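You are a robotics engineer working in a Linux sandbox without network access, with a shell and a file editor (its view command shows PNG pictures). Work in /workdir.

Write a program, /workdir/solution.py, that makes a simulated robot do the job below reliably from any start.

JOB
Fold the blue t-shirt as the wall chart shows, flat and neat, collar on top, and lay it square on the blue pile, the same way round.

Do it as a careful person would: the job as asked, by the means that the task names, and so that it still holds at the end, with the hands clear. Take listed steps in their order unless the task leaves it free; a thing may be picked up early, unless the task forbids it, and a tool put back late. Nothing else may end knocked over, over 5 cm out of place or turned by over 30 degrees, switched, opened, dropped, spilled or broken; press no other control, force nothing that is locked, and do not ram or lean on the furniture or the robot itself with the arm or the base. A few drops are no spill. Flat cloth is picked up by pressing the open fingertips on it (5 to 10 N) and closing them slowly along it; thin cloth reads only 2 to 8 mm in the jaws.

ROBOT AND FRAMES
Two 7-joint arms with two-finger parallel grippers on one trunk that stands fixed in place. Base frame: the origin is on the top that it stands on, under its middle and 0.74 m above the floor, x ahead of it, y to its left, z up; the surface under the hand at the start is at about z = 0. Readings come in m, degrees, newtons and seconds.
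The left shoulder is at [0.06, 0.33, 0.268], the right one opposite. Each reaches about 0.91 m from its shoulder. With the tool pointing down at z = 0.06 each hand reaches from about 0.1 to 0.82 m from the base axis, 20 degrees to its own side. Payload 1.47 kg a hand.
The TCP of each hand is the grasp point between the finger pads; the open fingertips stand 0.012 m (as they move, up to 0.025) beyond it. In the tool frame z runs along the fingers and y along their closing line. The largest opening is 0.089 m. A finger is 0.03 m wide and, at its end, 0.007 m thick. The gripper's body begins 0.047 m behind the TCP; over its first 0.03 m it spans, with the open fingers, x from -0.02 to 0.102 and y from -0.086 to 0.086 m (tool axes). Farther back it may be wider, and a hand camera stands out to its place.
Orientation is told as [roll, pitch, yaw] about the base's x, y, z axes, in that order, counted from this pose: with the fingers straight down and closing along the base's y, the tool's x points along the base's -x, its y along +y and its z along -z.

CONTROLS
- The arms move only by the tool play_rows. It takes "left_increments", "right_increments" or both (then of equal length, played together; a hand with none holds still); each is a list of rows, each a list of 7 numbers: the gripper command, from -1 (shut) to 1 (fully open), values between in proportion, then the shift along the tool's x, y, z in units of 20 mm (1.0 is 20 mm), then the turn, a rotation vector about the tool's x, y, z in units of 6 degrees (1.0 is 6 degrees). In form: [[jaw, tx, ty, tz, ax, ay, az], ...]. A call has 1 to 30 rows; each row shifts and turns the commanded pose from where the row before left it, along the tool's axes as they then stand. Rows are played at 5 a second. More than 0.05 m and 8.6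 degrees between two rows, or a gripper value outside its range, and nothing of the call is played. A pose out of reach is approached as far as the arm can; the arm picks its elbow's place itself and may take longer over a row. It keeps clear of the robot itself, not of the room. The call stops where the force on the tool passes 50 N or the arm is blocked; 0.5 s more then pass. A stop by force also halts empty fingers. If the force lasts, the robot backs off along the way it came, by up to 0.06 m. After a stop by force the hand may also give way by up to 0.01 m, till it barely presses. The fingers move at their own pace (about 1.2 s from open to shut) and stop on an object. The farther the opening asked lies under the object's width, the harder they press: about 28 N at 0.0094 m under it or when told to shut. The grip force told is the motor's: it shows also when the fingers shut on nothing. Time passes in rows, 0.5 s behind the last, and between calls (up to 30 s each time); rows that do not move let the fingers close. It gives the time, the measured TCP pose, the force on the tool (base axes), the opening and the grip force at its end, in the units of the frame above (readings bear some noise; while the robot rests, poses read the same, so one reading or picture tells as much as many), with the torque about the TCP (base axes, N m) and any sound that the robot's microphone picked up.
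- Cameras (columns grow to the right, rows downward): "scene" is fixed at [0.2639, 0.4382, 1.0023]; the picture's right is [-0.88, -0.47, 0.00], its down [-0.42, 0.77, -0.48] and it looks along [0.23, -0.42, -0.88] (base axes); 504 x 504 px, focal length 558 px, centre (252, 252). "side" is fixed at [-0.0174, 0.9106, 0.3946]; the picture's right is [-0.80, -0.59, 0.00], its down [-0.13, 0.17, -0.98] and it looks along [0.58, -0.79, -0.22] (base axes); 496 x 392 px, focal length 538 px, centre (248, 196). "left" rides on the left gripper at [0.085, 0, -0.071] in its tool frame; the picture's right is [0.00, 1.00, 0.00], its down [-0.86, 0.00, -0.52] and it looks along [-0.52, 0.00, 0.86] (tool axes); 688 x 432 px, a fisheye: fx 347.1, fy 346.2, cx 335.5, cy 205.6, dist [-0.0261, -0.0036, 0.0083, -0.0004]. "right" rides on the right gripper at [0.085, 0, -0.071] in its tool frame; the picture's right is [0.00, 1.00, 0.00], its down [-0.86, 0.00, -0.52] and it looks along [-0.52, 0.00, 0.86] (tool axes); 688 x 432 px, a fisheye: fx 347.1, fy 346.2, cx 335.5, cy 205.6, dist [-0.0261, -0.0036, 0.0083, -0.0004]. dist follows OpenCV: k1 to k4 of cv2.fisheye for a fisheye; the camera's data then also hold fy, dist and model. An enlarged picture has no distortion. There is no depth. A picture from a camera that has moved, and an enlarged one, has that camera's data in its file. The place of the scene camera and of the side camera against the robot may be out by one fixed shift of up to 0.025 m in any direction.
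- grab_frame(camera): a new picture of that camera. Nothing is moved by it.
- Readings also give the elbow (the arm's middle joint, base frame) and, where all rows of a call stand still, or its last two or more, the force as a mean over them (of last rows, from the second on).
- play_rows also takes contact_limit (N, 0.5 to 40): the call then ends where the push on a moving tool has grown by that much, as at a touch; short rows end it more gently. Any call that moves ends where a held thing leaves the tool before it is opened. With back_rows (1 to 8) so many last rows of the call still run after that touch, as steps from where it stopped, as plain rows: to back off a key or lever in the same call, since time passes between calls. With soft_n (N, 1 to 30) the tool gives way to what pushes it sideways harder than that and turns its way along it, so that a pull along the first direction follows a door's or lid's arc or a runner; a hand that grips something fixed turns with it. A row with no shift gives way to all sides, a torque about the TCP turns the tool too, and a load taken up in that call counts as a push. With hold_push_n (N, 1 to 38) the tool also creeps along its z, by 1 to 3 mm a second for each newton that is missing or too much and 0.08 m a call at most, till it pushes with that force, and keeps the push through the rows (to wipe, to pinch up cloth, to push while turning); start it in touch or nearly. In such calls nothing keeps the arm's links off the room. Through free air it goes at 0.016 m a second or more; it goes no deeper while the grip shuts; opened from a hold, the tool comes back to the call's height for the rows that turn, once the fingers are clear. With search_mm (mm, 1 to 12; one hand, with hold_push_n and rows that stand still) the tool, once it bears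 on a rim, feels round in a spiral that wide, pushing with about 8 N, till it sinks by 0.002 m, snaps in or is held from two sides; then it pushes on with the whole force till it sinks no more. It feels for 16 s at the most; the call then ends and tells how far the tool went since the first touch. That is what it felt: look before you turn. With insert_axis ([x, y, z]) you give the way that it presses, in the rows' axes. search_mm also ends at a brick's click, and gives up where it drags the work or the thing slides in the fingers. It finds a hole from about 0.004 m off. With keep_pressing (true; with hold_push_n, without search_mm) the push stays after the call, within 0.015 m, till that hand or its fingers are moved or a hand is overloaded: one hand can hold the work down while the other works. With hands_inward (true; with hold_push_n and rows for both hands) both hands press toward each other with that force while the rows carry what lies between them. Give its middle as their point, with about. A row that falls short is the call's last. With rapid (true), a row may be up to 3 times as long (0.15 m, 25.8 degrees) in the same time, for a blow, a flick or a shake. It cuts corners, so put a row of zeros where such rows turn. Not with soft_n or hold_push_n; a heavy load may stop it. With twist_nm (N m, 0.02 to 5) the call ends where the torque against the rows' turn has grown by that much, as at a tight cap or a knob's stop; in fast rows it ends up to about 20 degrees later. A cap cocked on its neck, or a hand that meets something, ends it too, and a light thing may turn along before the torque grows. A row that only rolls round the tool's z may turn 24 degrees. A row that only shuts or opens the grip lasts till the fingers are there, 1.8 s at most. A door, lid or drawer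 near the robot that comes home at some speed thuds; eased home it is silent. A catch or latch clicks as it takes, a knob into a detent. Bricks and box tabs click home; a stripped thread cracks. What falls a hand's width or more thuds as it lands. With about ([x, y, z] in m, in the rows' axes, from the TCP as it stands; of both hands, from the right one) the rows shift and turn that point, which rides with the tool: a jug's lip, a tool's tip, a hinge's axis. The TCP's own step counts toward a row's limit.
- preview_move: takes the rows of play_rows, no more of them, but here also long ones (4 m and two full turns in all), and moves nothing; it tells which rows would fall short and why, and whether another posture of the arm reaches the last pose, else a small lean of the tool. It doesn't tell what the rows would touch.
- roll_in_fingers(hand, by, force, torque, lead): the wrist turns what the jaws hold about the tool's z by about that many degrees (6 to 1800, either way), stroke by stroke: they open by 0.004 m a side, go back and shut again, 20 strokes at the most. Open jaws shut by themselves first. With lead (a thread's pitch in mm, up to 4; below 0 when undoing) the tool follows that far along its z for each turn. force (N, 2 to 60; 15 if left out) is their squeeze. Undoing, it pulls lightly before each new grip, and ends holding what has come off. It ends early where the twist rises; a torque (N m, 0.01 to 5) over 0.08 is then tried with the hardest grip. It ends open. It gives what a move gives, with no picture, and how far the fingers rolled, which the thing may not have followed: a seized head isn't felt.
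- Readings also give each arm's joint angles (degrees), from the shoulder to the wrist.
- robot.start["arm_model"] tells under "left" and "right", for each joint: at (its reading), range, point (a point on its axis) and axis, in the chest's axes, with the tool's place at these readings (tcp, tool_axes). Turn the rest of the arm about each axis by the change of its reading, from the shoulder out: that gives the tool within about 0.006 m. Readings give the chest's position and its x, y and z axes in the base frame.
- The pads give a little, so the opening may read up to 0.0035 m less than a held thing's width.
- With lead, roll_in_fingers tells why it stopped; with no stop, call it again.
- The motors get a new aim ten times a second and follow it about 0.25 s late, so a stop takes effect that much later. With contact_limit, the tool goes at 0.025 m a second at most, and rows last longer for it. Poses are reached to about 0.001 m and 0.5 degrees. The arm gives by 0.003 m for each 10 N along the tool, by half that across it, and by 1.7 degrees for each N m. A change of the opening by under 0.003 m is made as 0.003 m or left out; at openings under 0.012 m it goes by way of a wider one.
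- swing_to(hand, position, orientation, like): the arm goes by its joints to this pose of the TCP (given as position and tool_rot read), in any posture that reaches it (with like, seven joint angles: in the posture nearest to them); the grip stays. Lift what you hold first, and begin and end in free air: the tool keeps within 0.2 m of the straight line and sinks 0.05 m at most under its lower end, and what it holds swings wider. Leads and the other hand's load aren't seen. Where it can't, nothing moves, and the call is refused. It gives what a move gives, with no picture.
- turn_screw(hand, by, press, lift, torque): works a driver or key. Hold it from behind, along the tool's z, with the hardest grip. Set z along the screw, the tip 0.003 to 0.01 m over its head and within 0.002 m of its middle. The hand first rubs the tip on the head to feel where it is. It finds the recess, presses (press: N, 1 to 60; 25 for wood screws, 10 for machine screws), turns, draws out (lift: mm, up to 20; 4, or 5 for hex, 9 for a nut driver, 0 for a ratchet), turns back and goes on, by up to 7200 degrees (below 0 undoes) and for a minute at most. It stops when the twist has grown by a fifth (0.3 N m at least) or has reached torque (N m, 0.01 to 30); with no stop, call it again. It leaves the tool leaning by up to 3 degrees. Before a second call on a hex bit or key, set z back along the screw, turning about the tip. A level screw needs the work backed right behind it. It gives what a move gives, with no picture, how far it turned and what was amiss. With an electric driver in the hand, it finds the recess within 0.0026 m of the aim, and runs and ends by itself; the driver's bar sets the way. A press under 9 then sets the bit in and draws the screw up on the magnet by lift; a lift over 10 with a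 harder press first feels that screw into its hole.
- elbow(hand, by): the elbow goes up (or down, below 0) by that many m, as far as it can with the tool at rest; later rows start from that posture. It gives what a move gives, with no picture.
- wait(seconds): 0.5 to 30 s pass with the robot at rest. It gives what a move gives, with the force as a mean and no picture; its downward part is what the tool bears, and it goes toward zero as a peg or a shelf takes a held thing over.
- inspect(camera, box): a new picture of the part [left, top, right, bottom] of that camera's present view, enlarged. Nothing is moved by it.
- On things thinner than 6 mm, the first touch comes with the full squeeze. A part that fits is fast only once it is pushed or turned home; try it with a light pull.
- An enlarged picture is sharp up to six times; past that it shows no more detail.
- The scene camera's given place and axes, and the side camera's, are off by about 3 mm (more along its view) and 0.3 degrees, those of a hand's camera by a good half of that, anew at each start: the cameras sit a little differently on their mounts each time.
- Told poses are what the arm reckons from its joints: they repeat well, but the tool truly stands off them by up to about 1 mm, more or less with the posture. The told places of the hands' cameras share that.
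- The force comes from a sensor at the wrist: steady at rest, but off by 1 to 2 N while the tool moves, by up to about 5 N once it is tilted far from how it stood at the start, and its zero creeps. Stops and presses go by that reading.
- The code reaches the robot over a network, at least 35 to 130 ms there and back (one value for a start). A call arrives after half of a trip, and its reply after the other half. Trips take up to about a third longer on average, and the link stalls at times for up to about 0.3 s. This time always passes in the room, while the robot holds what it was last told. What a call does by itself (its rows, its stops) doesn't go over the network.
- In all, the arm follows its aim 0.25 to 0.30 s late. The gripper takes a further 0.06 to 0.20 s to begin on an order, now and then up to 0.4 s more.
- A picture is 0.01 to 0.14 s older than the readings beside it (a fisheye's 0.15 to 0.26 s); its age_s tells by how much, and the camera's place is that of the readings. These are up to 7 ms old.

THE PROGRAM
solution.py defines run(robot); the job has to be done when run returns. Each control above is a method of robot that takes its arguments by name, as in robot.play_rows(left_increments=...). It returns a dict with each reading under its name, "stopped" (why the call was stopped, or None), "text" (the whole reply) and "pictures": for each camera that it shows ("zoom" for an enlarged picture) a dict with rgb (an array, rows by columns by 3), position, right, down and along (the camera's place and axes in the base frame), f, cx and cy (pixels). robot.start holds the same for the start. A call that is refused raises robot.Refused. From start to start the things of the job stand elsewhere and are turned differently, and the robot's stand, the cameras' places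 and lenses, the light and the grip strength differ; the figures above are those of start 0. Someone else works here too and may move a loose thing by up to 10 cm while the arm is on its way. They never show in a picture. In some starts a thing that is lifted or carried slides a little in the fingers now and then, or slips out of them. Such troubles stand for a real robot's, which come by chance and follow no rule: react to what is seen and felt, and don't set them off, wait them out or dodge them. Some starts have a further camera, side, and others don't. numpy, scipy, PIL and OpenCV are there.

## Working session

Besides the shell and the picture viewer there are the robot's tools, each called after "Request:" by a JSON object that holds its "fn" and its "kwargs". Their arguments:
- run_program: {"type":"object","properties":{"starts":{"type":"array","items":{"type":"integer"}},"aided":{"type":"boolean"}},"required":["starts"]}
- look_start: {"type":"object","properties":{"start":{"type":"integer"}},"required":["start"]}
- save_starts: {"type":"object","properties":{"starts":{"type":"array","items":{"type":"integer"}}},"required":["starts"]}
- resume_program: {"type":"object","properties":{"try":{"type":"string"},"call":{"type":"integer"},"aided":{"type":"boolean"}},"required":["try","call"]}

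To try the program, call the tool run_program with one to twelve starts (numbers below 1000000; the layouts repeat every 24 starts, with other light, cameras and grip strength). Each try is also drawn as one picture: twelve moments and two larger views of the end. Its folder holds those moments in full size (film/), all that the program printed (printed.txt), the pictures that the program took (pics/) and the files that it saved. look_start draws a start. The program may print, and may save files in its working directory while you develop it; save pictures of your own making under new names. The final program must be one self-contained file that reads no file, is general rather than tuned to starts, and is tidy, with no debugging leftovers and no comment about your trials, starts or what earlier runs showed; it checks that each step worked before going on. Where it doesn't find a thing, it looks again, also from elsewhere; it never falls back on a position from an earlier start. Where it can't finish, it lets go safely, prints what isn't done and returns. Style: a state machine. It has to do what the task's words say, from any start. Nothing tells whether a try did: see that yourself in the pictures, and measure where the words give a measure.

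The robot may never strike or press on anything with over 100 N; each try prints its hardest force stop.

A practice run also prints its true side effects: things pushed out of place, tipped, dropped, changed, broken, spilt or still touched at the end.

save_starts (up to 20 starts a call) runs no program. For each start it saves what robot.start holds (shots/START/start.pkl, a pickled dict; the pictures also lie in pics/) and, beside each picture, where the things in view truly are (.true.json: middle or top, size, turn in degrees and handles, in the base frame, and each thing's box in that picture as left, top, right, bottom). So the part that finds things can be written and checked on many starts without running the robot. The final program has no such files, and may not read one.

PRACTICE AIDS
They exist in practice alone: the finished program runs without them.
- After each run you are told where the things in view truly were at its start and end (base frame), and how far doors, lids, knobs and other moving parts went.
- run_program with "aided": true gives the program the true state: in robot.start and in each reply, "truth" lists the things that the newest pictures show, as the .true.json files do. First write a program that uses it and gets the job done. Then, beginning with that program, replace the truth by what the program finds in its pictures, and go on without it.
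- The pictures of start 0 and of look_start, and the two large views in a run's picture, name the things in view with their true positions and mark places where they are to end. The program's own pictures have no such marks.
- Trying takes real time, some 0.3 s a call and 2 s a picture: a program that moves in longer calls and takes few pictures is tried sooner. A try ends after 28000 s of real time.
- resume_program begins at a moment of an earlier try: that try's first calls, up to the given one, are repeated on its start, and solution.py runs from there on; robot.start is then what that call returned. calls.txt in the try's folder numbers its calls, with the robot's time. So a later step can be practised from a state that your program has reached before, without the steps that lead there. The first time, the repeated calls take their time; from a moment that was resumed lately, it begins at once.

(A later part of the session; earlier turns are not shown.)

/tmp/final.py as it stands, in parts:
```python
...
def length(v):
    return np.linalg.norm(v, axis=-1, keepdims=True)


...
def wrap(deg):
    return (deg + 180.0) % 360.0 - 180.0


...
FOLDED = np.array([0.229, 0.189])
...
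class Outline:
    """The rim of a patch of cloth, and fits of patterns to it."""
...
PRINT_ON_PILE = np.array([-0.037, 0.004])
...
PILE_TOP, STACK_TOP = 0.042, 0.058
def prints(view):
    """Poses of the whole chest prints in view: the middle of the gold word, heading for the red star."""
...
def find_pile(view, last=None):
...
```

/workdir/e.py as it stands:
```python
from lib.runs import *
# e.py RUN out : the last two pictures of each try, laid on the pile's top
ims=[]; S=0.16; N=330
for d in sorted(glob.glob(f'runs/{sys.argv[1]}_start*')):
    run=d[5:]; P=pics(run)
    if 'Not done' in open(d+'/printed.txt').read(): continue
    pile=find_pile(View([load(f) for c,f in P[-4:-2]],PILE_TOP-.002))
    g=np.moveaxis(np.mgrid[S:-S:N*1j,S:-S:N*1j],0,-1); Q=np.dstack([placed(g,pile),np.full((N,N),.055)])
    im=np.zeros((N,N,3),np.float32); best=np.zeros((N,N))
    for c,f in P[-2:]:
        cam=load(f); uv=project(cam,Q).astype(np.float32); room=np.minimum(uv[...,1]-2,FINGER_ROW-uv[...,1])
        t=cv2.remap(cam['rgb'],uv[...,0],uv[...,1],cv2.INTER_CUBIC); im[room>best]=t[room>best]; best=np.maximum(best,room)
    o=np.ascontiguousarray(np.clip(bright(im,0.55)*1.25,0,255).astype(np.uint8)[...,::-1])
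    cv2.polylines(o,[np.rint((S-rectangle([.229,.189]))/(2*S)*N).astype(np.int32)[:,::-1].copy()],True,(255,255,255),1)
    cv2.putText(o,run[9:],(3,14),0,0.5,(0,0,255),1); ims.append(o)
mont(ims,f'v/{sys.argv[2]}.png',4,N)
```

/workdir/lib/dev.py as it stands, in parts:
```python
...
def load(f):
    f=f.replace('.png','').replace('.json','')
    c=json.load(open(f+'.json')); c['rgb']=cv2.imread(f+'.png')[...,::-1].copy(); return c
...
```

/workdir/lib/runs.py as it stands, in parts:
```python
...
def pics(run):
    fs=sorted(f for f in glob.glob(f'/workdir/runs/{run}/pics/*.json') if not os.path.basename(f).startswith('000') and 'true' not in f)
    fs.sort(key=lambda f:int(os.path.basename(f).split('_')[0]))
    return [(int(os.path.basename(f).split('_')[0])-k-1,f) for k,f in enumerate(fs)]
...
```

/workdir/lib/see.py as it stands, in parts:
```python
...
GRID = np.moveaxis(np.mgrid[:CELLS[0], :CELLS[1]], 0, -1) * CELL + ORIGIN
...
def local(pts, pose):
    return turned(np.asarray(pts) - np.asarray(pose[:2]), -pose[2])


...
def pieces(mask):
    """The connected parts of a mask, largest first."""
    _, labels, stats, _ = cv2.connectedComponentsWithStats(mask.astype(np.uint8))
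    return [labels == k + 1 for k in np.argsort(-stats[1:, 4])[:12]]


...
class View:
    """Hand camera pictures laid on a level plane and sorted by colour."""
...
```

Request:
{"fn": "run_program", "kwargs": {"starts": [1012,1013,1014,1015,1016,1017,1018,1019,1020,1021,1022,1023]}}

```text
start 1012: the program ran to its end; ended at 478 s after 229 calls; force stops 0; side effects: none; picture: runs/023_start1012/film.png
truly, at the start (base frame, m): blue t-shirt middle [0.335, 0.137, 0.022], its own corners (two of the hem, then the upper outer ends) [[0.336, 0.169, 0.001], [0.313, 0.15, 0.002], [0.352, 0.082, 0.001], [0.253, 0.17, 0.006]], the middle of its top edge [0.416, 0.134, 0.012], 24% lying open; folded blue t-shirt middle [0.266, -0.103, 0.031], turned -86.0 degrees; star paperweight middle [0.155, 0.521, 0.008], turned -82.0 degrees; folded blue t-shirt middle [0.278, -0.096, 0.01], turned -89.0 degrees; mailer leaflet middle [0.507, 0.846, 0.133], turned -90.0 degrees; teal mailer right lid wing middle [0.213, 0.732, 0.002], turned to 0.0 degrees (shut 90.0, open 0.0)
truly, at the end (base frame, m): blue t-shirt middle [0.25, -0.105, 0.055], its own corners (two of the hem, then the upper outer ends) [[0.357, -0.049, 0.049], [0.355, -0.169, 0.05], [0.254, -0.091, 0.057], [0.274, -0.166, 0.055]], the middle of its top edge [0.359, -0.096, 0.044], 26% lying open; folded blue t-shirt middle [0.266, -0.103, 0.031], turned -86.0 degrees; small hour marker middle [0.253, -0.322, 0.012], turned -90.0 degrees; large hour marker middle [0.208, -0.322, 0.012], turned -90.0 degrees; minute hand middle [0.346, -0.326, 0.004], turned -82.0 degrees; small hour marker middle [0.253, -0.367, 0.012], turned -90.0 degrees; folded blue t-shirt middle [0.278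, -0.096, 0.01], turned -89.0 degrees; small hour marker middle [0.208, -0.367, 0.012], turned -90.0 degrees; small hour marker middle [0.163, -0.322, 0.012], turned -90.0 degrees; hour hand middle [0.337, -0.392, 0.004], turned -82.0 degrees; large hour marker middle [0.253, -0.412, 0.012], turned -90.0 degrees; large hour marker middle [0.163, -0.367, 0.012], turned -90.0 degrees; marker holder middle [0.208, -0.389, 0.004], turned -90.0 degrees; small hour marker middle [0.208, -0.412, 0.012], turned -90.0 degrees
truly, parts that move: teal mailer right lid wing turns from 90 (shut) to 0 (open) degrees: 0 at the start, 0 to 0 on the way, 0 at the end; teal mailer right back ear turns from 90 (shut) to 0 (open) degrees: 0 at the start, 0 to 0 on the way, 0 at the end; teal mailer tuck flap turns from 90 (shut) to 0 (open) degrees: -0 at the start, -0 to -0 on the way, -0 at the end; teal mailer lid turns from 90 (shut) to 0 (open) degrees: -0 at the start, -0 to -0 on the way, -0 at the end; teal mailer right inner wall turns from 90 (shut) to 0 (open) degrees: 0 at the start, 0 to 0 on the way, 0 at the end; teal mailer right wall top turns from 90 (shut) to 0 (open) degrees: 0 at the start, 0 to 0 on the way, 0 at the end; teal mailer right outer wall turns from 90 (shut) to 0 (open) degrees: -0 at the start, -0 to -0 on the way, -0 at the end; teal mailer back wall turns from 90 (shut) to 0 (open) degrees: -0 at the start, -0 to -0 on the way, -0 at the end

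start 1013: the program ran to its end; ended at 400 s after 192 calls; force stops 0; side effects: none; picture: runs/023_start1013/film.png
truly, at the start (base frame, m): blue t-shirt middle [0.425, 0.044, 0.022], its own corners (two of the hem, then the upper outer ends) [[0.423, 0.075, 0.001], [0.402, 0.054, 0.002], [0.448, -0.009, 0.001], [0.34, 0.068, 0.006]], the middle of its top edge [0.506, 0.048, 0.012], 24% lying open; folded blue t-shirt middle [0.368, -0.229, 0.031], turned -78.0 degrees; folded blue t-shirt middle [0.379, -0.217, 0.01], turned -81.0 degrees; star paperweight middle [0.205, 0.421, 0.008], turned -82.0 degrees; teal mailer right lid wing middle [0.263, 0.632, 0.002], turned to 0.0 degrees (shut 90.0, open 0.0); heart paperweight middle [0.113, 0.421, 0.008], turned -100.0 degrees; small hour marker middle [0.303, -0.422, 0.012], turned -90.0 degrees; mailer leaflet middle [0.557, 0.746, 0.133], turned -90.0 degrees; minute hand middle [0.396, -0.426, 0.004], turned -82.0 degrees
truly, at the end (base frame, m): blue t-shirt middle [0.352, -0.234, 0.058], its own corners (two of the hem, then the upper outer ends) [[0.437, -0.158, 0.054], [0.432, -0.274, 0.054], [0.349, -0.235, 0.058], [0.358, -0.209, 0.047]], the middle of its top edge [0.461, -0.218, 0.043], 26% lying open; folded blue t-shirt middle [0.368, -0.229, 0.031], turned -78.0 degrees; folded blue t-shirt middle [0.379, -0.217, 0.01], turned -81.0 degrees; small hour marker middle [0.303, -0.422, 0.012], turned -90.0 degrees; large hour marker middle [0.258, -0.422, 0.012], turned -90.0 degrees; star paperweight middle [0.205, 0.421, 0.008], turned -82.0 degrees; small hour marker middle [0.213, -0.422, 0.012], turned -90.0 degrees
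truly, parts that move: teal mailer right lid wing turns from 90 (shut) to 0 (open) degrees: 0 at the start, 0 to 0 on the way, 0 at the end; teal mailer right back ear turns from 90 (shut) to 0 (open) degrees: 0 at the start, 0 to 0 on the way, 0 at the end; teal mailer tuck flap turns from 90 (shut) to 0 (open) degrees: -0 at the start, -0 to -0 on the way, -0 at the end; teal mailer right inner wall turns from 90 (shut) to 0 (open) degrees: 0 at the start, 0 to 0 on the way, 0 at the end; teal mailer lid turns from 90 (shut) to 0 (open) degrees: -0 at the start, -0 to -0 on the way, -0 at the end; teal mailer right wall top turns from 90 (shut) to 0 (open) degrees: 0 at the start, 0 to 0 on the way, 0 at the end; teal mailer right outer wall turns from 90 (shut) to 0 (open) degrees: -0 at the start, -0 to -0 on the way, -0 at the end; teal mailer back wall turns from 90 (shut) to 0 (open) degrees: -0 at the start, -0 to -0 on the way, -0 at the end

start 1014: the program ran to its end; ended at 804 s after 388 calls; force stops 0; side effects: none; picture: runs/023_start1014/film.png
truly, at the start (base frame, m): blue t-shirt middle [0.451, 0.229, 0.022], its own corners (two of the hem, then the upper outer ends) [[0.442, 0.259, 0.001], [0.426, 0.234, 0.002], [0.485, 0.182, 0.001], [0.362, 0.234, 0.006]], the middle of its top edge [0.529, 0.251, 0.012], 24% lying open; folded blue t-shirt middle [0.248, -0.057, 0.031], turned -95.0 degrees; folded blue t-shirt middle [0.258, -0.06, 0.01], turned -98.0 degrees; star paperweight middle [0.255, 0.521, 0.008], turned -82.0 degrees; heart paperweight middle [0.163, 0.521, 0.008], turned -100.0 degrees; small hour marker middle [0.353, -0.321, 0.012], turned -90.0 degrees
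truly, at the end (base frame, m): blue t-shirt middle [0.232, -0.056, 0.055], its own corners (two of the hem, then the upper outer ends) [[0.343, -0.009, 0.043], [0.315, -0.131, 0.049], [0.232, -0.072, 0.049], [0.282, -0.042, 0.051]], the middle of its top edge [0.334, -0.073, 0.043], 26% lying open; large hour marker middle [0.308, -0.321, 0.012], turned -90.0 degrees; small hour marker middle [0.263, -0.321, 0.012], turned -90.0 degrees; small hour marker middle [0.353, -0.321, 0.012], turned -90.0 degrees; small hour marker middle [0.308, -0.366, 0.012], turned -90.0 degrees; large hour marker middle [0.263, -0.366, 0.012], turned -90.0 degrees; small hour marker middle [0.353, -0.366, 0.012], turned -90.0 degrees; folded blue t-shirt middle [0.248, -0.057, 0.031], turned -95.0 degrees; marker holder middle [0.308, -0.389, 0.004], turned -90.0 degrees; small hour marker middle [0.308, -0.411, 0.012], turned -90.0 degrees; small hour marker middle [0.263, -0.411, 0.012], turned -90.0 degrees; large hour marker middle [0.353, -0.411, 0.012], turned -90.0 degrees; minute hand middle [0.446, -0.326, 0.004], turned -82.0 degrees; folded blue t-shirt middle [0.258, -0.06, 0.01], turned -98.0 degrees; large hour marker middle [0.308, -0.456, 0.012], turned -90.0 degrees; hour hand middle [0.437, -0.392, 0.004], turned -82.0 degrees
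truly, parts that move: teal mailer right lid wing turns from 90 (shut) to 0 (open) degrees: 0 at the start, 0 to 0 on the way, 0 at the end; teal mailer right back ear turns from 90 (shut) to 0 (open) degrees: 0 at the start, 0 to 0 on the way, 0 at the end; teal mailer tuck flap turns from 90 (shut) to 0 (open) degrees: -0 at the start, -0 to -0 on the way, -0 at the end; teal mailer right inner wall turns from 90 (shut) to 0 (open) degrees: 0 at the start, 0 to 0 on the way, 0 at the end; teal mailer lid turns from 90 (shut) to 0 (open) degrees: -0 at the start, -0 to -0 on the way, -0 at the end; teal mailer right wall top turns from 90 (shut) to 0 (open) degrees: 0 at the start, 0 to 0 on the way, 0 at the end; teal mailer right outer wall turns from 90 (shut) to 0 (open) degrees: -0 at the start, -0 to -0 on the way, -0 at the end; teal mailer right front ear turns from 90 (shut) to 0 (open) degrees: -0 at the start, -0 to -0 on the way, -0 at the end

start 1015: the program ran to its end; ended at 515 s after 246 calls; force stops 1, the hardest at 50 N; side effects: none; picture: runs/023_start1015/film.png
truly, at the start (base frame, m): blue t-shirt middle [0.415, 0.044, 0.022], its own corners (two of the hem, then the upper outer ends) [[0.423, 0.075, 0.001], [0.396, 0.061, 0.002], [0.421, -0.013, 0.001], [0.342, 0.094, 0.006]], the middle of its top edge [0.494, 0.024, 0.012], 24% lying open; star paperweight middle [0.255, 0.421, 0.008], turned -82.0 degrees; folded blue t-shirt middle [0.314, -0.188, 0.031], turned -102.0 degrees; folded blue t-shirt middle [0.324, -0.189, 0.01], turned -105.0 degrees; heart paperweight middle [0.163, 0.421, 0.008], turned -100.0 degrees; teal mailer right lid wing middle [0.312, 0.632, 0.002], turned to 0.0 degrees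 (shut 90.0, open 0.0); teal mailer right back ear middle [0.214, 0.623, 0.002], turned to 0.0 degrees (shut 90.0, open 0.0); teal mailer right inner wall middle [0.118, 0.532, 0.002], turned to 0.0 degrees (shut 90.0, open 0.0); boxed key chain middle [0.053, 0.421, 0.008], turned -86.0 degrees
truly, at the end (base frame, m): blue t-shirt middle [0.294, -0.188, 0.058], its own corners (two of the hem, then the upper outer ends) [[0.37, -0.173, 0.044], [0.368, -0.253, 0.043], [0.339, -0.226, 0.064], [0.366, -0.185, 0.072]], the middle of its top edge [0.397, -0.236, 0.043], 26% lying open; folded blue t-shirt middle [0.314, -0.188, 0.031], turned -102.0 degrees; folded blue t-shirt middle [0.324, -0.189, 0.01], turned -105.0 degrees; large hour marker middle [0.308, -0.421, 0.012], turned -90.0 degrees; small hour marker middle [0.263, -0.421, 0.012], turned -90.0 degrees; small hour marker middle [0.353, -0.421, 0.012], turned -90.0 degrees; star paperweight middle [0.259, 0.422, 0.008], turned -76.0 degrees; heart paperweight middle [0.163, 0.421, 0.008], turned -100.0 degrees
truly, parts that move: teal mailer right lid wing turns from 90 (shut) to 0 (open) degrees: 0 at the start, 0 to 0 on the way, 0 at the end; teal mailer right back ear turns from 90 (shut) to 0 (open) degrees: 0 at the start, 0 to 0 on the way, 0 at the end; teal mailer right inner wall turns from 90 (shut) to 0 (open) degrees: 0 at the start, 0 to 0 on the way, 0 at the end; teal mailer right wall top turns from 90 (shut) to 0 (open) degrees: 0 at the start, 0 to 0 on the way, 0 at the end; teal mailer tuck flap turns from 90 (shut) to 0 (open) degrees: -0 at the start, -0 to -0 on the way, -0 at the end; teal mailer lid turns from 90 (shut) to 0 (open) degrees: -0 at the start, -0 to -0 on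 the way, -0 at the end; teal mailer right outer wall turns from 90 (shut) to 0 (open) degrees: -0 at the start, -0 to -0 on the way, -0 at the end; teal mailer back wall turns from 90 (shut) to 0 (open) degrees: -0 at the start, -0 to -0 on the way, -0 at the end

start 1016: the program ran to its end; ended at 654 s after 331 calls; force stops 0; side effects: none; picture: runs/023_start1016/film.png
truly, at the start (base frame, m): blue t-shirt middle [0.342, 0.313, 0.022], its own corners (two of the hem, then the upper outer ends) [[0.35, 0.344, 0.001], [0.323, 0.33, 0.002], [0.347, 0.256, 0.001], [0.269, 0.363, 0.006]], the middle of its top edge [0.42, 0.292, 0.012], 25% lying open; folded blue t-shirt middle [0.234, 0.021, 0.031], turned -66.0 degrees; star paperweight middle [0.255, 0.621, 0.008], turned -82.0 degrees; folded blue t-shirt middle [0.241, 0.028, 0.01], turned -68.0 degrees; heart paperweight middle [0.163, 0.621, 0.008], turned -100.0 degrees; minute hand middle [0.446, -0.226, 0.004], turned -82.0 degrees; small hour marker middle [0.353, -0.222, 0.012], turned -90.0 degrees; large hour marker middle [0.308, -0.222, 0.012], turned -90.0 degrees; small hour marker middle [0.353, -0.267, 0.012], turned -90.0 degrees; small hour marker middle [0.263, -0.222, 0.012], turned -90.0 degrees; hour hand middle [0.437, -0.292, 0.004], turned -82.0 degrees; small hour marker middle [0.308, -0.267, 0.012], turned -90.0 degrees
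truly, at the end (base frame, m): blue t-shirt middle [0.221, 0.012, 0.055], its own corners (two of the hem, then the upper outer ends) [[0.298, 0.093, 0.046], [0.338, -0.016, 0.055], [0.227, 0.073, 0.06], [0.264, 0.001, 0.06]], the middle of its top edge [0.323, 0.057, 0.043], 27% lying open; large hour marker middle [0.308, -0.222, 0.012], turned -90.0 degrees; small hour marker middle [0.308, -0.267, 0.012], turned -90.0 degrees; small hour marker middle [0.263, -0.222, 0.012], turned -90.0 degrees; large hour marker middle [0.263, -0.267, 0.012], turned -90.0 degrees; small hour marker middle [0.353, -0.222, 0.012], turned -90.0 degrees; small hour marker middle [0.353, -0.267, 0.012], turned -90.0 degrees; small hour marker middle [0.308, -0.312, 0.012], turned -90.0 degrees; small hour marker middle [0.263, -0.312, 0.012], turned -90.0 degrees; large hour marker middle [0.353, -0.312, 0.012], turned -90.0 degrees; marker holder middle [0.308, -0.289, 0.004], turned -90.0 degrees; large hour marker middle [0.308, -0.357, 0.012], turned -90.0 degrees; small hour marker middle [0.263, -0.357, 0.012], turned -90.0 degrees; small hour marker middle [0.353, -0.357, 0.012], turned -90.0 degrees; minute hand middle [0.446, -0.226, 0.004], turned -82.0 degrees; hour hand middle [0.437, -0.292, 0.004], turned -82.0 degrees
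truly, parts that move: teal mailer right lid wing turns from 90 (shut) to 0 (open) degrees: 0 at the start, 0 to 0 on the way, 0 at the end; teal mailer right back ear turns from 90 (shut) to 0 (open) degrees: 0 at the start, 0 to 0 on the way, 0 at the end; teal mailer right inner wall turns from 90 (shut) to 0 (open) degrees: 0 at the start, 0 to 0 on the way, 0 at the end; teal mailer right wall top turns from 90 (shut) to 0 (open) degrees: 0 at the start, 0 to 0 on the way, 0 at the end; teal mailer right outer wall turns from 90 (shut) to 0 (open) degrees: -0 at the start, -0 to -0 on the way, -0 at the end; teal mailer tuck flap turns from 90 (shut) to 0 (open) degrees: -0 at the start, -0 to -0 on the way, -0 at the end; teal mailer lid turns from 90 (shut) to 0 (open) degrees: -0 at the start, -0 to -0 on the way, -0 at the end; teal mailer right front ear turns from 90 (shut) to 0 (open) degrees: -0 at the start, -0 to -0 on the way, -0 at the end

start 1017: the program ran to its end; ended at 394 s after 190 calls; force stops 0; side effects: none; picture: runs/023_start1017/film.png
truly, at the start (base frame, m): blue t-shirt middle [0.415, 0.069, 0.022], its own corners (two of the hem, then the upper outer ends) [[0.409, 0.1, 0.001], [0.39, 0.076, 0.002], [0.443, 0.019, 0.001], [0.327, 0.083, 0.006]], the middle of its top edge [0.494, 0.083, 0.012], 25% lying open; star paperweight middle [0.255, 0.421, 0.008], turned -82.0 degrees; heart paperweight middle [0.163, 0.421, 0.008], turned -100.0 degrees; folded blue t-shirt middle [0.352, -0.251, 0.031], turned -68.0 degrees; folded blue t-shirt middle [0.36, -0.243, 0.01], turned -71.0 degrees; teal mailer right lid wing middle [0.313, 0.632, 0.002], turned to 0.0 degrees (shut 90.0, open 0.0)
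truly, at the end (base frame, m): blue t-shirt middle [0.337, -0.262, 0.058], its own corners (two of the hem, then the upper outer ends) [[0.426, -0.188, 0.049], [0.452, -0.263, 0.043], [0.383, -0.279, 0.066], [0.327, -0.217, 0.053]], the middle of its top edge [0.434, -0.231, 0.051], 25% lying open; folded blue t-shirt middle [0.352, -0.251, 0.031], turned -68.0 degrees; folded blue t-shirt middle [0.36, -0.243, 0.01], turned -71.0 degrees; large hour marker middle [0.308, -0.422, 0.012], turned -90.0 degrees; small hour marker middle [0.263, -0.422, 0.012], turned -90.0 degrees; small hour marker middle [0.353, -0.422, 0.012], turned -90.0 degrees; star paperweight middle [0.255, 0.421, 0.008], turned -82.0 degrees; heart paperweight middle [0.163, 0.421, 0.008], turned -100.0 degrees
truly, parts that move: teal mailer right lid wing turns from 90 (shut) to 0 (open) degrees: 0 at the start, 0 to 0 on the way, 0 at the end; teal mailer right back ear turns from 90 (shut) to 0 (open) degrees: 0 at the start, 0 to 0 on the way, 0 at the end; teal mailer right inner wall turns from 90 (shut) to 0 (open) degrees: 0 at the start, 0 to 0 on the way, 0 at the end; teal mailer right wall top turns from 90 (shut) to 0 (open) degrees: 0 at the start, 0 to 0 on the way, 0 at the end; teal mailer tuck flap turns from 90 (shut) to 0 (open) degrees: -0 at the start, -0 to -0 on the way, -0 at the end; teal mailer lid turns from 90 (shut) to 0 (open) degrees: -0 at the start, -0 to -0 on the way, -0 at the end; teal mailer right outer wall turns from 90 (shut) to 0 (open) degrees: -0 at the start, -0 to -0 on the way, -0 at the end; teal mailer back wall turns from 90 (shut) to 0 (open) degrees: -0 at the start, -0 to -0 on the way, -0 at the end

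start 1018: the program ran to its end; ended at 540 s after 284 calls; force stops 0; side effects: none; picture: runs/023_start1018/film.png
truly, at the start (base frame, m): blue t-shirt middle [0.415, 0.168, 0.022], its own corners (two of the hem, then the upper outer ends) [[0.405, 0.198, 0.001], [0.39, 0.172, 0.002], [0.45, 0.122, 0.001], [0.326, 0.171, 0.006]], the middle of its top edge [0.492, 0.192, 0.012], 25% lying open; folded blue t-shirt middle [0.282, -0.124, 0.031], turned -120.0 degrees; folded blue t-shirt middle [0.29, -0.121, 0.01], turned -123.0 degrees; star paperweight middle [0.255, 0.521, 0.008], turned -82.0 degrees; heart paperweight middle [0.163, 0.521, 0.008], turned -100.0 degrees; minute hand middle [0.446, -0.326, 0.004], turned -82.0 degrees; small hour marker middle [0.353, -0.321, 0.012], turned -90.0 degrees; teal mailer right lid wing middle [0.312, 0.732, 0.002], turned to 0.0 degrees (shut 90.0, open 0.0); large hour marker middle [0.308, -0.321, 0.012], turned -90.0 degrees; small hour marker middle [0.263, -0.321, 0.012], turned -90.0 degrees; small hour marker middle [0.353, -0.366, 0.012], turned -90.0 degrees; teal mailer right back ear middle [0.214, 0.723, 0.002], turned to 0.0 degrees (shut 90.0, open 0.0); hour hand middle [0.437, -0.392, 0.004], turned -82.0 degrees; small hour marker middle [0.308, -0.366, 0.012], turned -90.0 degrees; teal mailer right inner wall middle [0.118, 0.632, 0.002], turned to 0.0 degrees (shut 90.0, open 0.0)
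truly, at the end (base frame, m): blue t-shirt middle [0.265, -0.118, 0.058], its own corners (two of the hem, then the upper outer ends) [[0.353, -0.122, 0.047], [0.314, -0.226, 0.051], [0.245, -0.15, 0.068], [0.28, -0.174, 0.062]], the middle of its top edge [0.369, -0.16, 0.043], 27% lying open; folded blue t-shirt middle [0.281, -0.124, 0.031], turned -120.0 degrees; large hour marker middle [0.308, -0.321, 0.012], turned -90.0 degrees; small hour marker middle [0.263, -0.321, 0.012], turned -90.0 degrees; small hour marker middle [0.353, -0.321, 0.012], turned -90.0 degrees; folded blue t-shirt middle [0.29, -0.121, 0.01], turned -123.0 degrees; small hour marker middle [0.308, -0.366, 0.012], turned -90.0 degrees; large hour marker middle [0.263, -0.366, 0.012], turned -90.0 degrees; small hour marker middle [0.353, -0.366, 0.012], turned -90.0 degrees; marker holder middle [0.308, -0.389, 0.004], turned -90.0 degrees; small hour marker middle [0.308, -0.411, 0.012], turned -90.0 degrees; small hour marker middle [0.263, -0.411, 0.012], turned -90.0 degrees; large hour marker middle [0.353, -0.411, 0.012], turned -90.0 degrees; minute hand middle [0.446, -0.326, 0.004], turned -82.0 degrees; large hour marker middle [0.308, -0.456, 0.012], turned -90.0 degrees; hour hand middle [0.437, -0.392, 0.004], turned -82.0 degrees
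truly, parts that move: teal mailer right lid wing turns from 90 (shut) to 0 (open) degrees: 0 at the start, 0 to 0 on the way, 0 at the end; teal mailer right back ear turns from 90 (shut) to 0 (open) degrees: 0 at the start, 0 to 0 on the way, 0 at the end; teal mailer right inner wall turns from 90 (shut) to 0 (open) degrees: 0 at the start, 0 to 0 on the way, 0 at the end; teal mailer tuck flap turns from 90 (shut) to 0 (open) degrees: -0 at the start, -0 to -0 on the way, -0 at the end; teal mailer right wall top turns from 90 (shut) to 0 (open) degrees: 0 at the start, 0 to 0 on the way, 0 at the end; teal mailer lid turns from 90 (shut) to 0 (open) degrees: -0 at the start, -0 to -0 on the way, -0 at the end; teal mailer right outer wall turns from 90 (shut) to 0 (open) degrees: -0 at the start, -0 to -0 on the way, -0 at the end; teal mailer right front ear turns from 90 (shut) to 0 (open) degrees: -0 at the start, -0 to -0 on the way, -0 at the end

start 1019: the program ran to its end; ended at 677 s after 352 calls; force stops 1, the hardest at 60 N; side effects: none; picture: runs/023_start1019/film.png
truly, at the start (base frame, m): blue t-shirt middle [0.244, 0.118, 0.022], its own corners (two of the hem, then the upper outer ends) [[0.227, 0.144, 0.001], [0.218, 0.116, 0.002], [0.288, 0.081, 0.001], [0.157, 0.1, 0.006]], the middle of its top edge [0.313, 0.159, 0.012], 25% lying open; mailer leaflet middle [0.407, 0.746, 0.133], turned -90.0 degrees; folded blue t-shirt middle [0.286, -0.261, 0.031], turned -98.0 degrees; folded blue t-shirt middle [0.296, -0.265, 0.01], turned -101.0 degrees
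truly, at the end (base frame, m): blue t-shirt middle [0.271, -0.261, 0.058], its own corners (two of the hem, then the upper outer ends) [[0.377, -0.221, 0.043], [0.332, -0.357, 0.054], [0.322, -0.272, 0.07], [0.306, -0.291, 0.059]], the middle of its top edge [0.381, -0.266, 0.043], 27% lying open; folded blue t-shirt middle [0.286, -0.261, 0.031], turned -98.0 degrees; folded blue t-shirt middle [0.296, -0.265, 0.01], turned -101.0 degrees; minute hand middle [0.246, -0.426, 0.004], turned -82.0 degrees
truly, parts that move: teal mailer right lid wing turns from 90 (shut) to 0 (open) degrees: 0 at the start, 0 to 0 on the way, 0 at the end; teal mailer tuck flap turns from 90 (shut) to 0 (open) degrees: -0 at the start, -0 to -0 on the way, -0 at the end; teal mailer right back ear turns from 90 (shut) to 0 (open) degrees: 0 at the start, 0 to 0 on the way, 0 at the end; teal mailer lid turns from 90 (shut) to 0 (open) degrees: -0 at the start, -0 to -0 on the way, -0 at the end; teal mailer right inner wall turns from 90 (shut) to 0 (open) degrees: 0 at the start, 0 to 0 on the way, 0 at the end; teal mailer right wall top turns from 90 (shut) to 0 (open) degrees: 0 at the start, 0 to 0 on the way, 0 at the end; teal mailer right outer wall turns from 90 (shut) to 0 (open) degrees: -0 at the start, -0 to -0 on the way, -0 at the end; teal mailer back wall turns from 90 (shut) to 0 (open) degrees: -0 at the start, -0 to -0 on the way, -0 at the end

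start 1020: the program ran to its end; ended at 459 s after 227 calls; force stops 0; side effects: none; picture: runs/023_start1020/film.png
truly, at the start (base frame, m): blue t-shirt middle [0.391, 0.065, 0.022], its own corners (two of the hem, then the upper outer ends) [[0.382, 0.095, 0.001], [0.366, 0.07, 0.002], [0.423, 0.017, 0.001], [0.302, 0.072, 0.006]], the middle of its top edge [0.469, 0.085, 0.012], 25% lying open; folded blue t-shirt middle [0.286, -0.182, 0.031], turned -95.0 degrees; folded blue t-shirt middle [0.295, -0.184, 0.01], turned -98.0 degrees; star paperweight middle [0.205, 0.421, 0.008], turned -82.0 degrees; heart paperweight middle [0.113, 0.421, 0.008], turned -100.0 degrees
truly, at the end (base frame, m): blue t-shirt middle [0.272, -0.182, 0.056], its own corners (two of the hem, then the upper outer ends) [[0.373, -0.145, 0.048], [0.334, -0.22, 0.063], [0.279, -0.212, 0.05], [0.339, -0.182, 0.068]], the middle of its top edge [0.37, -0.191, 0.043], 25% lying open; folded blue t-shirt middle [0.285, -0.182, 0.031], turned -95.0 degrees; folded blue t-shirt middle [0.295, -0.184, 0.01], turned -98.0 degrees; small hour marker middle [0.303, -0.421, 0.012], turned -90.0 degrees; large hour marker middle [0.258, -0.421, 0.012], turned -90.0 degrees; small hour marker middle [0.213, -0.421, 0.012], turned -90.0 degrees; star paperweight middle [0.205, 0.421, 0.008], turned -82.0 degrees
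truly, parts that move: teal mailer right lid wing turns from 90 (shut) to 0 (open) degrees: 0 at the start, 0 to 0 on the way, 0 at the end; teal mailer right back ear turns from 90 (shut) to 0 (open) degrees: 0 at the start, 0 to 0 on the way, 0 at the end; teal mailer right inner wall turns from 90 (shut) to 0 (open) degrees: 0 at the start, 0 to 0 on the way, 0 at the end; teal mailer tuck flap turns from 90 (shut) to 0 (open) degrees: -0 at the start, -0 to -0 on the way, -0 at the end; teal mailer right wall top turns from 90 (shut) to 0 (open) degrees: 0 at the start, 0 to 0 on the way, 0 at the end; teal mailer lid turns from 90 (shut) to 0 (open) degrees: -0 at the start, -0 to -0 on the way, -0 at the end; teal mailer right outer wall turns from 90 (shut) to 0 (open) degrees: -0 at the start, -0 to -0 on the way, -0 at the end; teal mailer back wall turns from 90 (shut) to 0 (open) degrees: -0 at the start, -0 to -0 on the way, -0 at the end

start 1021: the program ran to its end; ended at 440 s after 210 calls; force stops 0; side effects: none; picture: runs/023_start1021/film.png
truly, at the start (base frame, m): blue t-shirt middle [0.408, 0.038, 0.022], its own corners (two of the hem, then the upper outer ends) [[0.407, 0.069, 0.001], [0.385, 0.049, 0.002], [0.428, -0.016, 0.001], [0.324, 0.065, 0.006]], the middle of its top edge [0.489, 0.039, 0.012], 24% lying open; folded blue t-shirt middle [0.275, -0.232, 0.031], turned -120.0 degrees; folded blue t-shirt middle [0.283, -0.229, 0.01], turned -123.0 degrees; star paperweight middle [0.255, 0.421, 0.008], turned -82.0 degrees; heart paperweight middle [0.163, 0.421, 0.008], turned -100.0 degrees
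truly, at the end (base frame, m): blue t-shirt middle [0.26, -0.232, 0.055], its own corners (two of the hem, then the upper outer ends) [[0.376, -0.257, 0.047], [0.319, -0.335, 0.05], [0.284, -0.297, 0.06], [0.243, -0.297, 0.056]], the middle of its top edge [0.354, -0.279, 0.048], 26% lying open; folded blue t-shirt middle [0.274, -0.232, 0.031], turned -120.0 degrees; folded blue t-shirt middle [0.283, -0.229, 0.01], turned -123.0 degrees; large hour marker middle [0.308, -0.422, 0.012], turned -90.0 degrees; small hour marker middle [0.263, -0.422, 0.012], turned -90.0 degrees; small hour marker middle [0.353, -0.422, 0.012], turned -90.0 degrees; star paperweight middle [0.255, 0.421, 0.008], turned -82.0 degrees; heart paperweight middle [0.163, 0.421, 0.008], turned -100.0 degrees
truly, parts that move: teal mailer right lid wing turns from 90 (shut) to 0 (open) degrees: 0 at the start, 0 to 0 on the way, 0 at the end; teal mailer right back ear turns from 90 (shut) to 0 (open) degrees: 0 at the start, 0 to 0 on the way, 0 at the end; teal mailer right inner wall turns from 90 (shut) to 0 (open) degrees: 0 at the start, 0 to 0 on the way, 0 at the end; teal mailer right wall top turns from 90 (shut) to 0 (open) degrees: 0 at the start, 0 to 0 on the way, 0 at the end; teal mailer tuck flap turns from 90 (shut) to 0 (open) degrees: -0 at the start, -0 to -0 on the way, -0 at the end; teal mailer right outer wall turns from 90 (shut) to 0 (open) degrees: -0 at the start, -0 to -0 on the way, -0 at the end; teal mailer lid turns from 90 (shut) to 0 (open) degrees: -0 at the start, -0 to -0 on the way, -0 at the end; teal mailer back wall turns from 90 (shut) to 0 (open) degrees: -0 at the start, -0 to -0 on the way, -0 at the end

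start 1022: the program ran to its end; ended at 420 s after 208 calls; force stops 0; side effects: none; picture: runs/023_start1022/film.png
truly, at the start (base frame, m): blue t-shirt middle [0.479, 0.136, 0.022], its own corners (two of the hem, then the upper outer ends) [[0.47, 0.166, 0.001], [0.454, 0.14, 0.002], [0.513, 0.089, 0.001], [0.39, 0.14, 0.006]], the middle of its top edge [0.557, 0.159, 0.012], 24% lying open; folded blue t-shirt middle [0.317, -0.241, 0.031], turned -100.0 degrees; folded blue t-shirt middle [0.327, -0.244, 0.01], turned -103.0 degrees; star paperweight middle [0.255, 0.421, 0.008], turned -82.0 degrees; heart paperweight middle [0.163, 0.421, 0.008], turned -100.0 degrees; minute hand middle [0.446, -0.426, 0.004], turned -82.0 degrees; small hour marker middle [0.353, -0.421, 0.012], turned -90.0 degrees; large hour marker middle [0.308, -0.421, 0.012], turned -90.0 degrees; small hour marker middle [0.263, -0.421, 0.012], turned -90.0 degrees; small hour marker middle [0.353, -0.466, 0.012], turned -90.0 degrees
truly, at the end (base frame, m): blue t-shirt middle [0.302, -0.248, 0.056], its own corners (two of the hem, then the upper outer ends) [[0.392, -0.214, 0.046], [0.389, -0.307, 0.048], [0.332, -0.266, 0.062], [0.334, -0.285, 0.056]], the middle of its top edge [0.407, -0.276, 0.043], 27% lying open; folded blue t-shirt middle [0.317, -0.241, 0.031], turned -100.0 degrees; folded blue t-shirt middle [0.327, -0.244, 0.01], turned -103.0 degrees; large hour marker middle [0.308, -0.421, 0.012], turned -90.0 degrees; small hour marker middle [0.263, -0.421, 0.012], turned -90.0 degrees; small hour marker middle [0.353, -0.421, 0.012], turned -90.0 degrees; star paperweight middle [0.255, 0.421, 0.008], turned -82.0 degrees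; heart paperweight middle [0.163, 0.421, 0.008], turned -100.0 degrees
truly, parts that move: teal mailer right lid wing turns from 90 (shut) to 0 (open) degrees: 0 at the start, 0 to 0 on the way, 0 at the end; teal mailer right back ear turns from 90 (shut) to 0 (open) degrees: 0 at the start, 0 to 0 on the way, 0 at the end; teal mailer right inner wall turns from 90 (shut) to 0 (open) degrees: 0 at the start, 0 to 0 on the way, 0 at the end; teal mailer tuck flap turns from 90 (shut) to 0 (open) degrees: -0 at the start, -0 to -0 on the way, -0 at the end; teal mailer right wall top turns from 90 (shut) to 0 (open) degrees: 0 at the start, 0 to 0 on the way, 0 at the end; teal mailer lid turns from 90 (shut) to 0 (open) degrees: -0 at the start, -0 to -0 on the way, -0 at the end; teal mailer right outer wall turns from 90 (shut) to 0 (open) degrees: -0 at the start, -0 to -0 on the way, -0 at the end; teal mailer back wall turns from 90 (shut) to 0 (open) degrees: -0 at the start, -0 to -0 on the way, -0 at the end

start 1023: the program ran to its end; ended at 392 s after 192 calls; force stops 0; side effects: none; picture: runs/023_start1023/film.png
truly, at the start (base frame, m): blue t-shirt middle [0.463, 0.218, 0.022], its own corners (two of the hem, then the upper outer ends) [[0.445, 0.244, 0.001], [0.438, 0.215, 0.002], [0.509, 0.183, 0.001], [0.377, 0.197, 0.006]], the middle of its top edge [0.531, 0.261, 0.012], 25% lying open; star paperweight middle [0.255, 0.521, 0.008], turned -82.0 degrees; folded blue t-shirt middle [0.308, -0.093, 0.031], turned -81.0 degrees; folded blue t-shirt middle [0.319, -0.082, 0.01], turned -84.0 degrees; heart paperweight middle [0.163, 0.521, 0.008], turned -100.0 degrees; teal mailer right lid wing middle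 [0.313, 0.732, 0.002], turned to 0.0 degrees (shut 90.0, open 0.0); teal mailer right back ear middle [0.215, 0.723, 0.002], turned to 0.0 degrees (shut 90.0, open 0.0); teal mailer right inner wall middle [0.118, 0.632, 0.002], turned to 0.0 degrees (shut 90.0, open 0.0); minute hand middle [0.446, -0.326, 0.004], turned -82.0 degrees; small hour marker middle [0.353, -0.322, 0.012], turned -90.0 degrees; teal mailer right wall top middle [0.118, 0.671, 0.002], turned to 0.0 degrees (shut 90.0, open 0.0); large hour marker middle [0.308, -0.322, 0.012], turned -90.0 degrees
truly, at the end (base frame, m): blue t-shirt middle [0.297, -0.107, 0.054], its own corners (two of the hem, then the upper outer ends) [[0.392, -0.043, 0.047], [0.401, -0.135, 0.051], [0.306, -0.115, 0.057], [0.328, -0.12, 0.048]], the middle of its top edge [0.41, -0.108, 0.046], 27% lying open; folded blue t-shirt middle [0.308, -0.094, 0.031], turned -81.0 degrees; large hour marker middle [0.308, -0.322, 0.012], turned -90.0 degrees; small hour marker middle [0.263, -0.322, 0.012], turned -90.0 degrees; small hour marker middle [0.353, -0.322, 0.012], turned -90.0 degrees; small hour marker middle [0.308, -0.367, 0.012], turned -90.0 degrees; large hour marker middle [0.263, -0.367, 0.012], turned -90.0 degrees; small hour marker middle [0.353, -0.367, 0.012], turned -90.0 degrees; folded blue t-shirt middle [0.319, -0.082, 0.01], turned -84.0 degrees; marker holder middle [0.308, -0.389, 0.004], turned -90.0 degrees; small hour marker middle [0.308, -0.412, 0.012], turned -90.0 degrees; small hour marker middle [0.263, -0.412, 0.012], turned -90.0 degrees; large hour marker middle [0.353, -0.412, 0.012], turned -90.0 degrees; minute hand middle [0.446, -0.326, 0.004], turned -82.0 degrees;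 large hour marker middle [0.308, -0.457, 0.012], turned -90.0 degrees; hour hand middle [0.437, -0.392, 0.004], turned -82.0 degrees
truly, parts that move: teal mailer right lid wing turns from 90 (shut) to 0 (open) degrees: 0 at the start, 0 to 0 on the way, 0 at the end; teal mailer right back ear turns from 90 (shut) to 0 (open) degrees: 0 at the start, 0 to 0 on the way, 0 at the end; teal mailer right inner wall turns from 90 (shut) to 0 (open) degrees: 0 at the start, 0 to 0 on the way, 0 at the end; teal mailer right wall top turns from 90 (shut) to 0 (open) degrees: 0 at the start, 0 to 0 on the way, 0 at the end; teal mailer tuck flap turns from 90 (shut) to 0 (open) degrees: -0 at the start, -0 to -0 on the way, -0 at the end; teal mailer lid turns from 90 (shut) to 0 (open) degrees: -0 at the start, -0 to -0 on the way, -0 at the end; teal mailer right outer wall turns from 90 (shut) to 0 (open) degrees: -0 at the start, -0 to -0 on the way, -0 at the end; teal mailer back wall turns from 90 (shut) to 0 (open) degrees: -0 at the start, -0 to -0 on the way, -0 at the end
```

```bash
cd /workdir; cat runs/023_*/printed.txt | head; OMP_NUM_THREADS=1 python3 e.py 023 e23; ls runs/023_start1015; grep -il "stop" runs/023_*/calls.txt; head -5 runs/023_start1015/calls.txt
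```

```text
calls.txt
film
film.png
pics
printed.txt
solution.py
1 1.8 s play_rows
2 6.0 s swing_to
3 9.8 s swing_to
4 11.6 s play_rows
5 11.8 s grab_frame
```

View /workdir/v/e23.png

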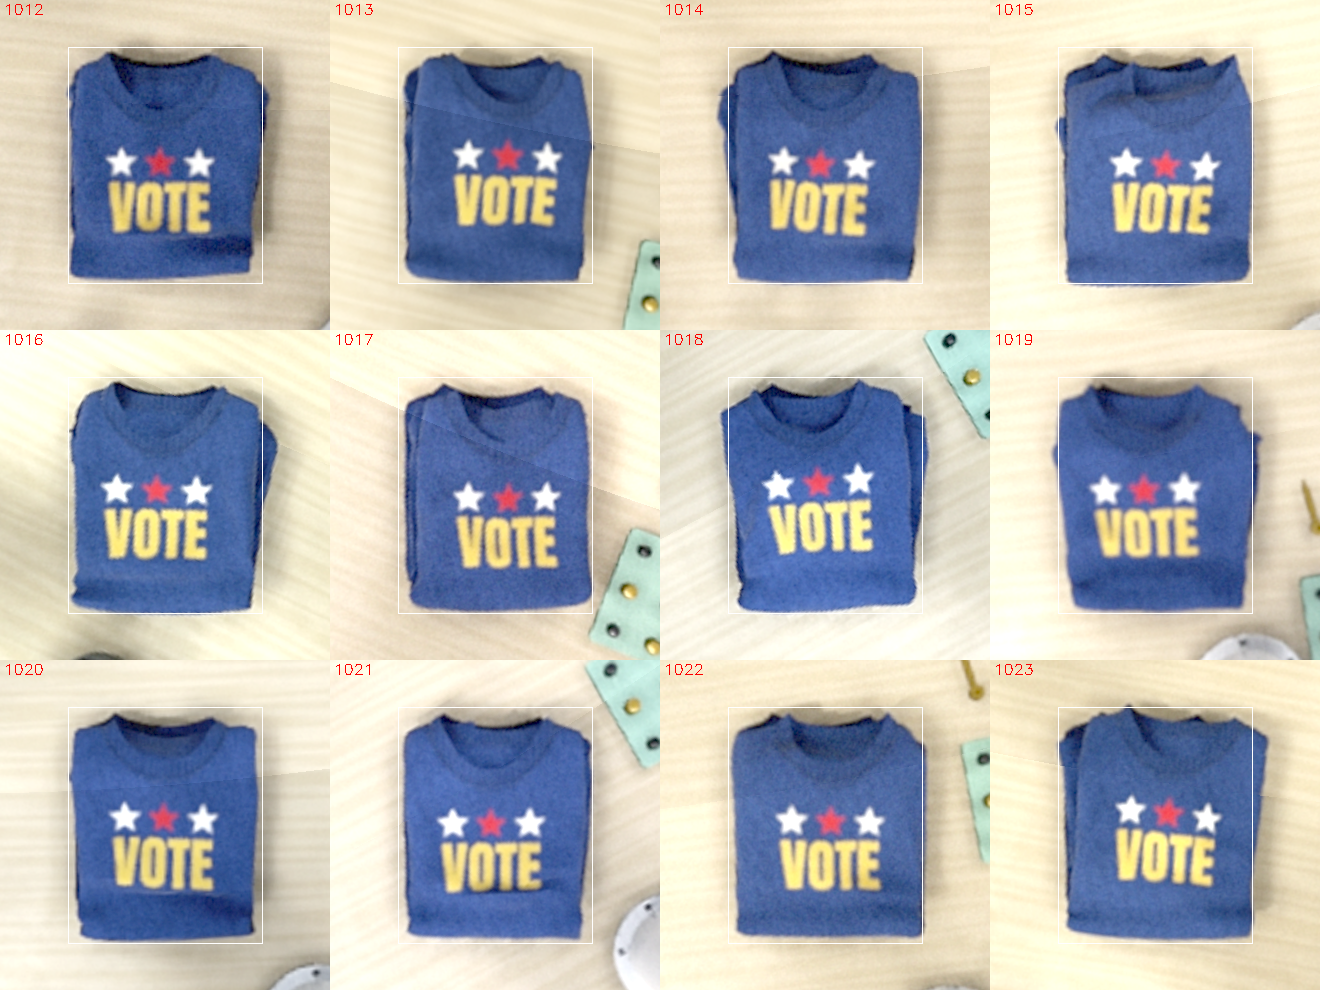

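```bash
cd /workdir; cat > t53.py <<'E'
from lib.runs import *
# rim of the stack against the pile's outline, and the print's offset, from the last pictures
for d in sorted(glob.glob(f'runs/{sys.argv[1]}_start*')):
    run=d[5:]; P=pics(run)
    pile=find_pile(View([load(f) for c,f in P[-4:-2]],PILE_TOP-.002))
    before=View([load(f) for c,f in P[-4:-2]],PILE_TOP-.002)
    v=View([load(f) for c,f in P[-2:]],0.058)
    offs=[np.r_[local(p[:2],pile)-PRINT_ON_PILE,wrap(p[2]-pile[2])] for p in prints(v)]
    rim=local(Outline(pieces(v.cloth&(length(GRID-pile[:2])[...,0]<0.25))[0]).pts,pile)
    print(run,'pile',np.round(pile,3),'print',np.round(offs[0]*[1000,1000,1],1),'edges mm',np.round((rim.min(0)+FOLDED/2)*1000),np.round((rim.max(0)-FOLDED/2)*1000),len(P)//2)
E
OMP_NUM_THREADS=1 python3 t53.py 023; ls runs/023_start1015/film
```

```text
023_start1012 pile [ 0.264 -0.101  3.048] print [-2.5  2.6 -1.4] edges mm [ 4. -5.] [-8. -2.] 16
023_start1013 pile [ 0.367 -0.228 11.847] print [  4.  -11.1  -1.1] edges mm [2. 2.] [-10.  -8.] 14
023_start1014 pile [ 0.247 -0.056 -5.496] print [-2.4  4.1 -4.4] edges mm [1. 1.] [-8.  8.] 26
023_start1015 pile [  0.311  -0.187 -12.193] print [-3.6 -9.  -1.4] edges mm [-1.  1.] [-11.  -1.] 17
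023_start1016 pile [ 0.232  0.019 24.134] print [ 0.6  5.5 -1.9] edges mm [  0. -13.] [-8. -5.] 24
023_start1017 pile [ 0.351 -0.25  21.765] print [ -7.5 -13.8  -1.3] edges mm [3. 1.] [-10.  -9.] 14
023_start1018 pile [  0.28   -0.125 -30.47 ] print [ 7.2 -0.   2. ] edges mm [ 1. -5.] [-6.  5.] 20
023_start1019 pile [ 0.284 -0.26  -8.621] print [ 1.8  5.2 -0.4] edges mm [ 2. -5.] [-10.   3.] 24
023_start1020 pile [ 0.284 -0.181 -4.311] print [ 1.4 -0.5 -4.4] edges mm [2. 4.] [-10.  -3.] 16
023_start1021 pile [  0.275  -0.231 -30.258] print [-2.2  1.4  1.6] edges mm [5. 1.] [-10.  -7.] 15
023_start1022 pile [  0.316  -0.242 -10.576] print [-0.6 -8.1 -2.1] edges mm [ 7. -2.] [-10.  -6.] 15
023_start1023 pile [ 0.311 -0.097  8.575] print [  6.7 -11.2  -6. ] edges mm [  4. -13.] [-2. -2.] 14
00_0s.png
01_52s.png
02_73s.png
03_107s.png
04_129s.png
05_166s.png
06_196s.png
07_247s.png
08_294s.png
09_372s.png
10_435s.png
11_515s.png
```

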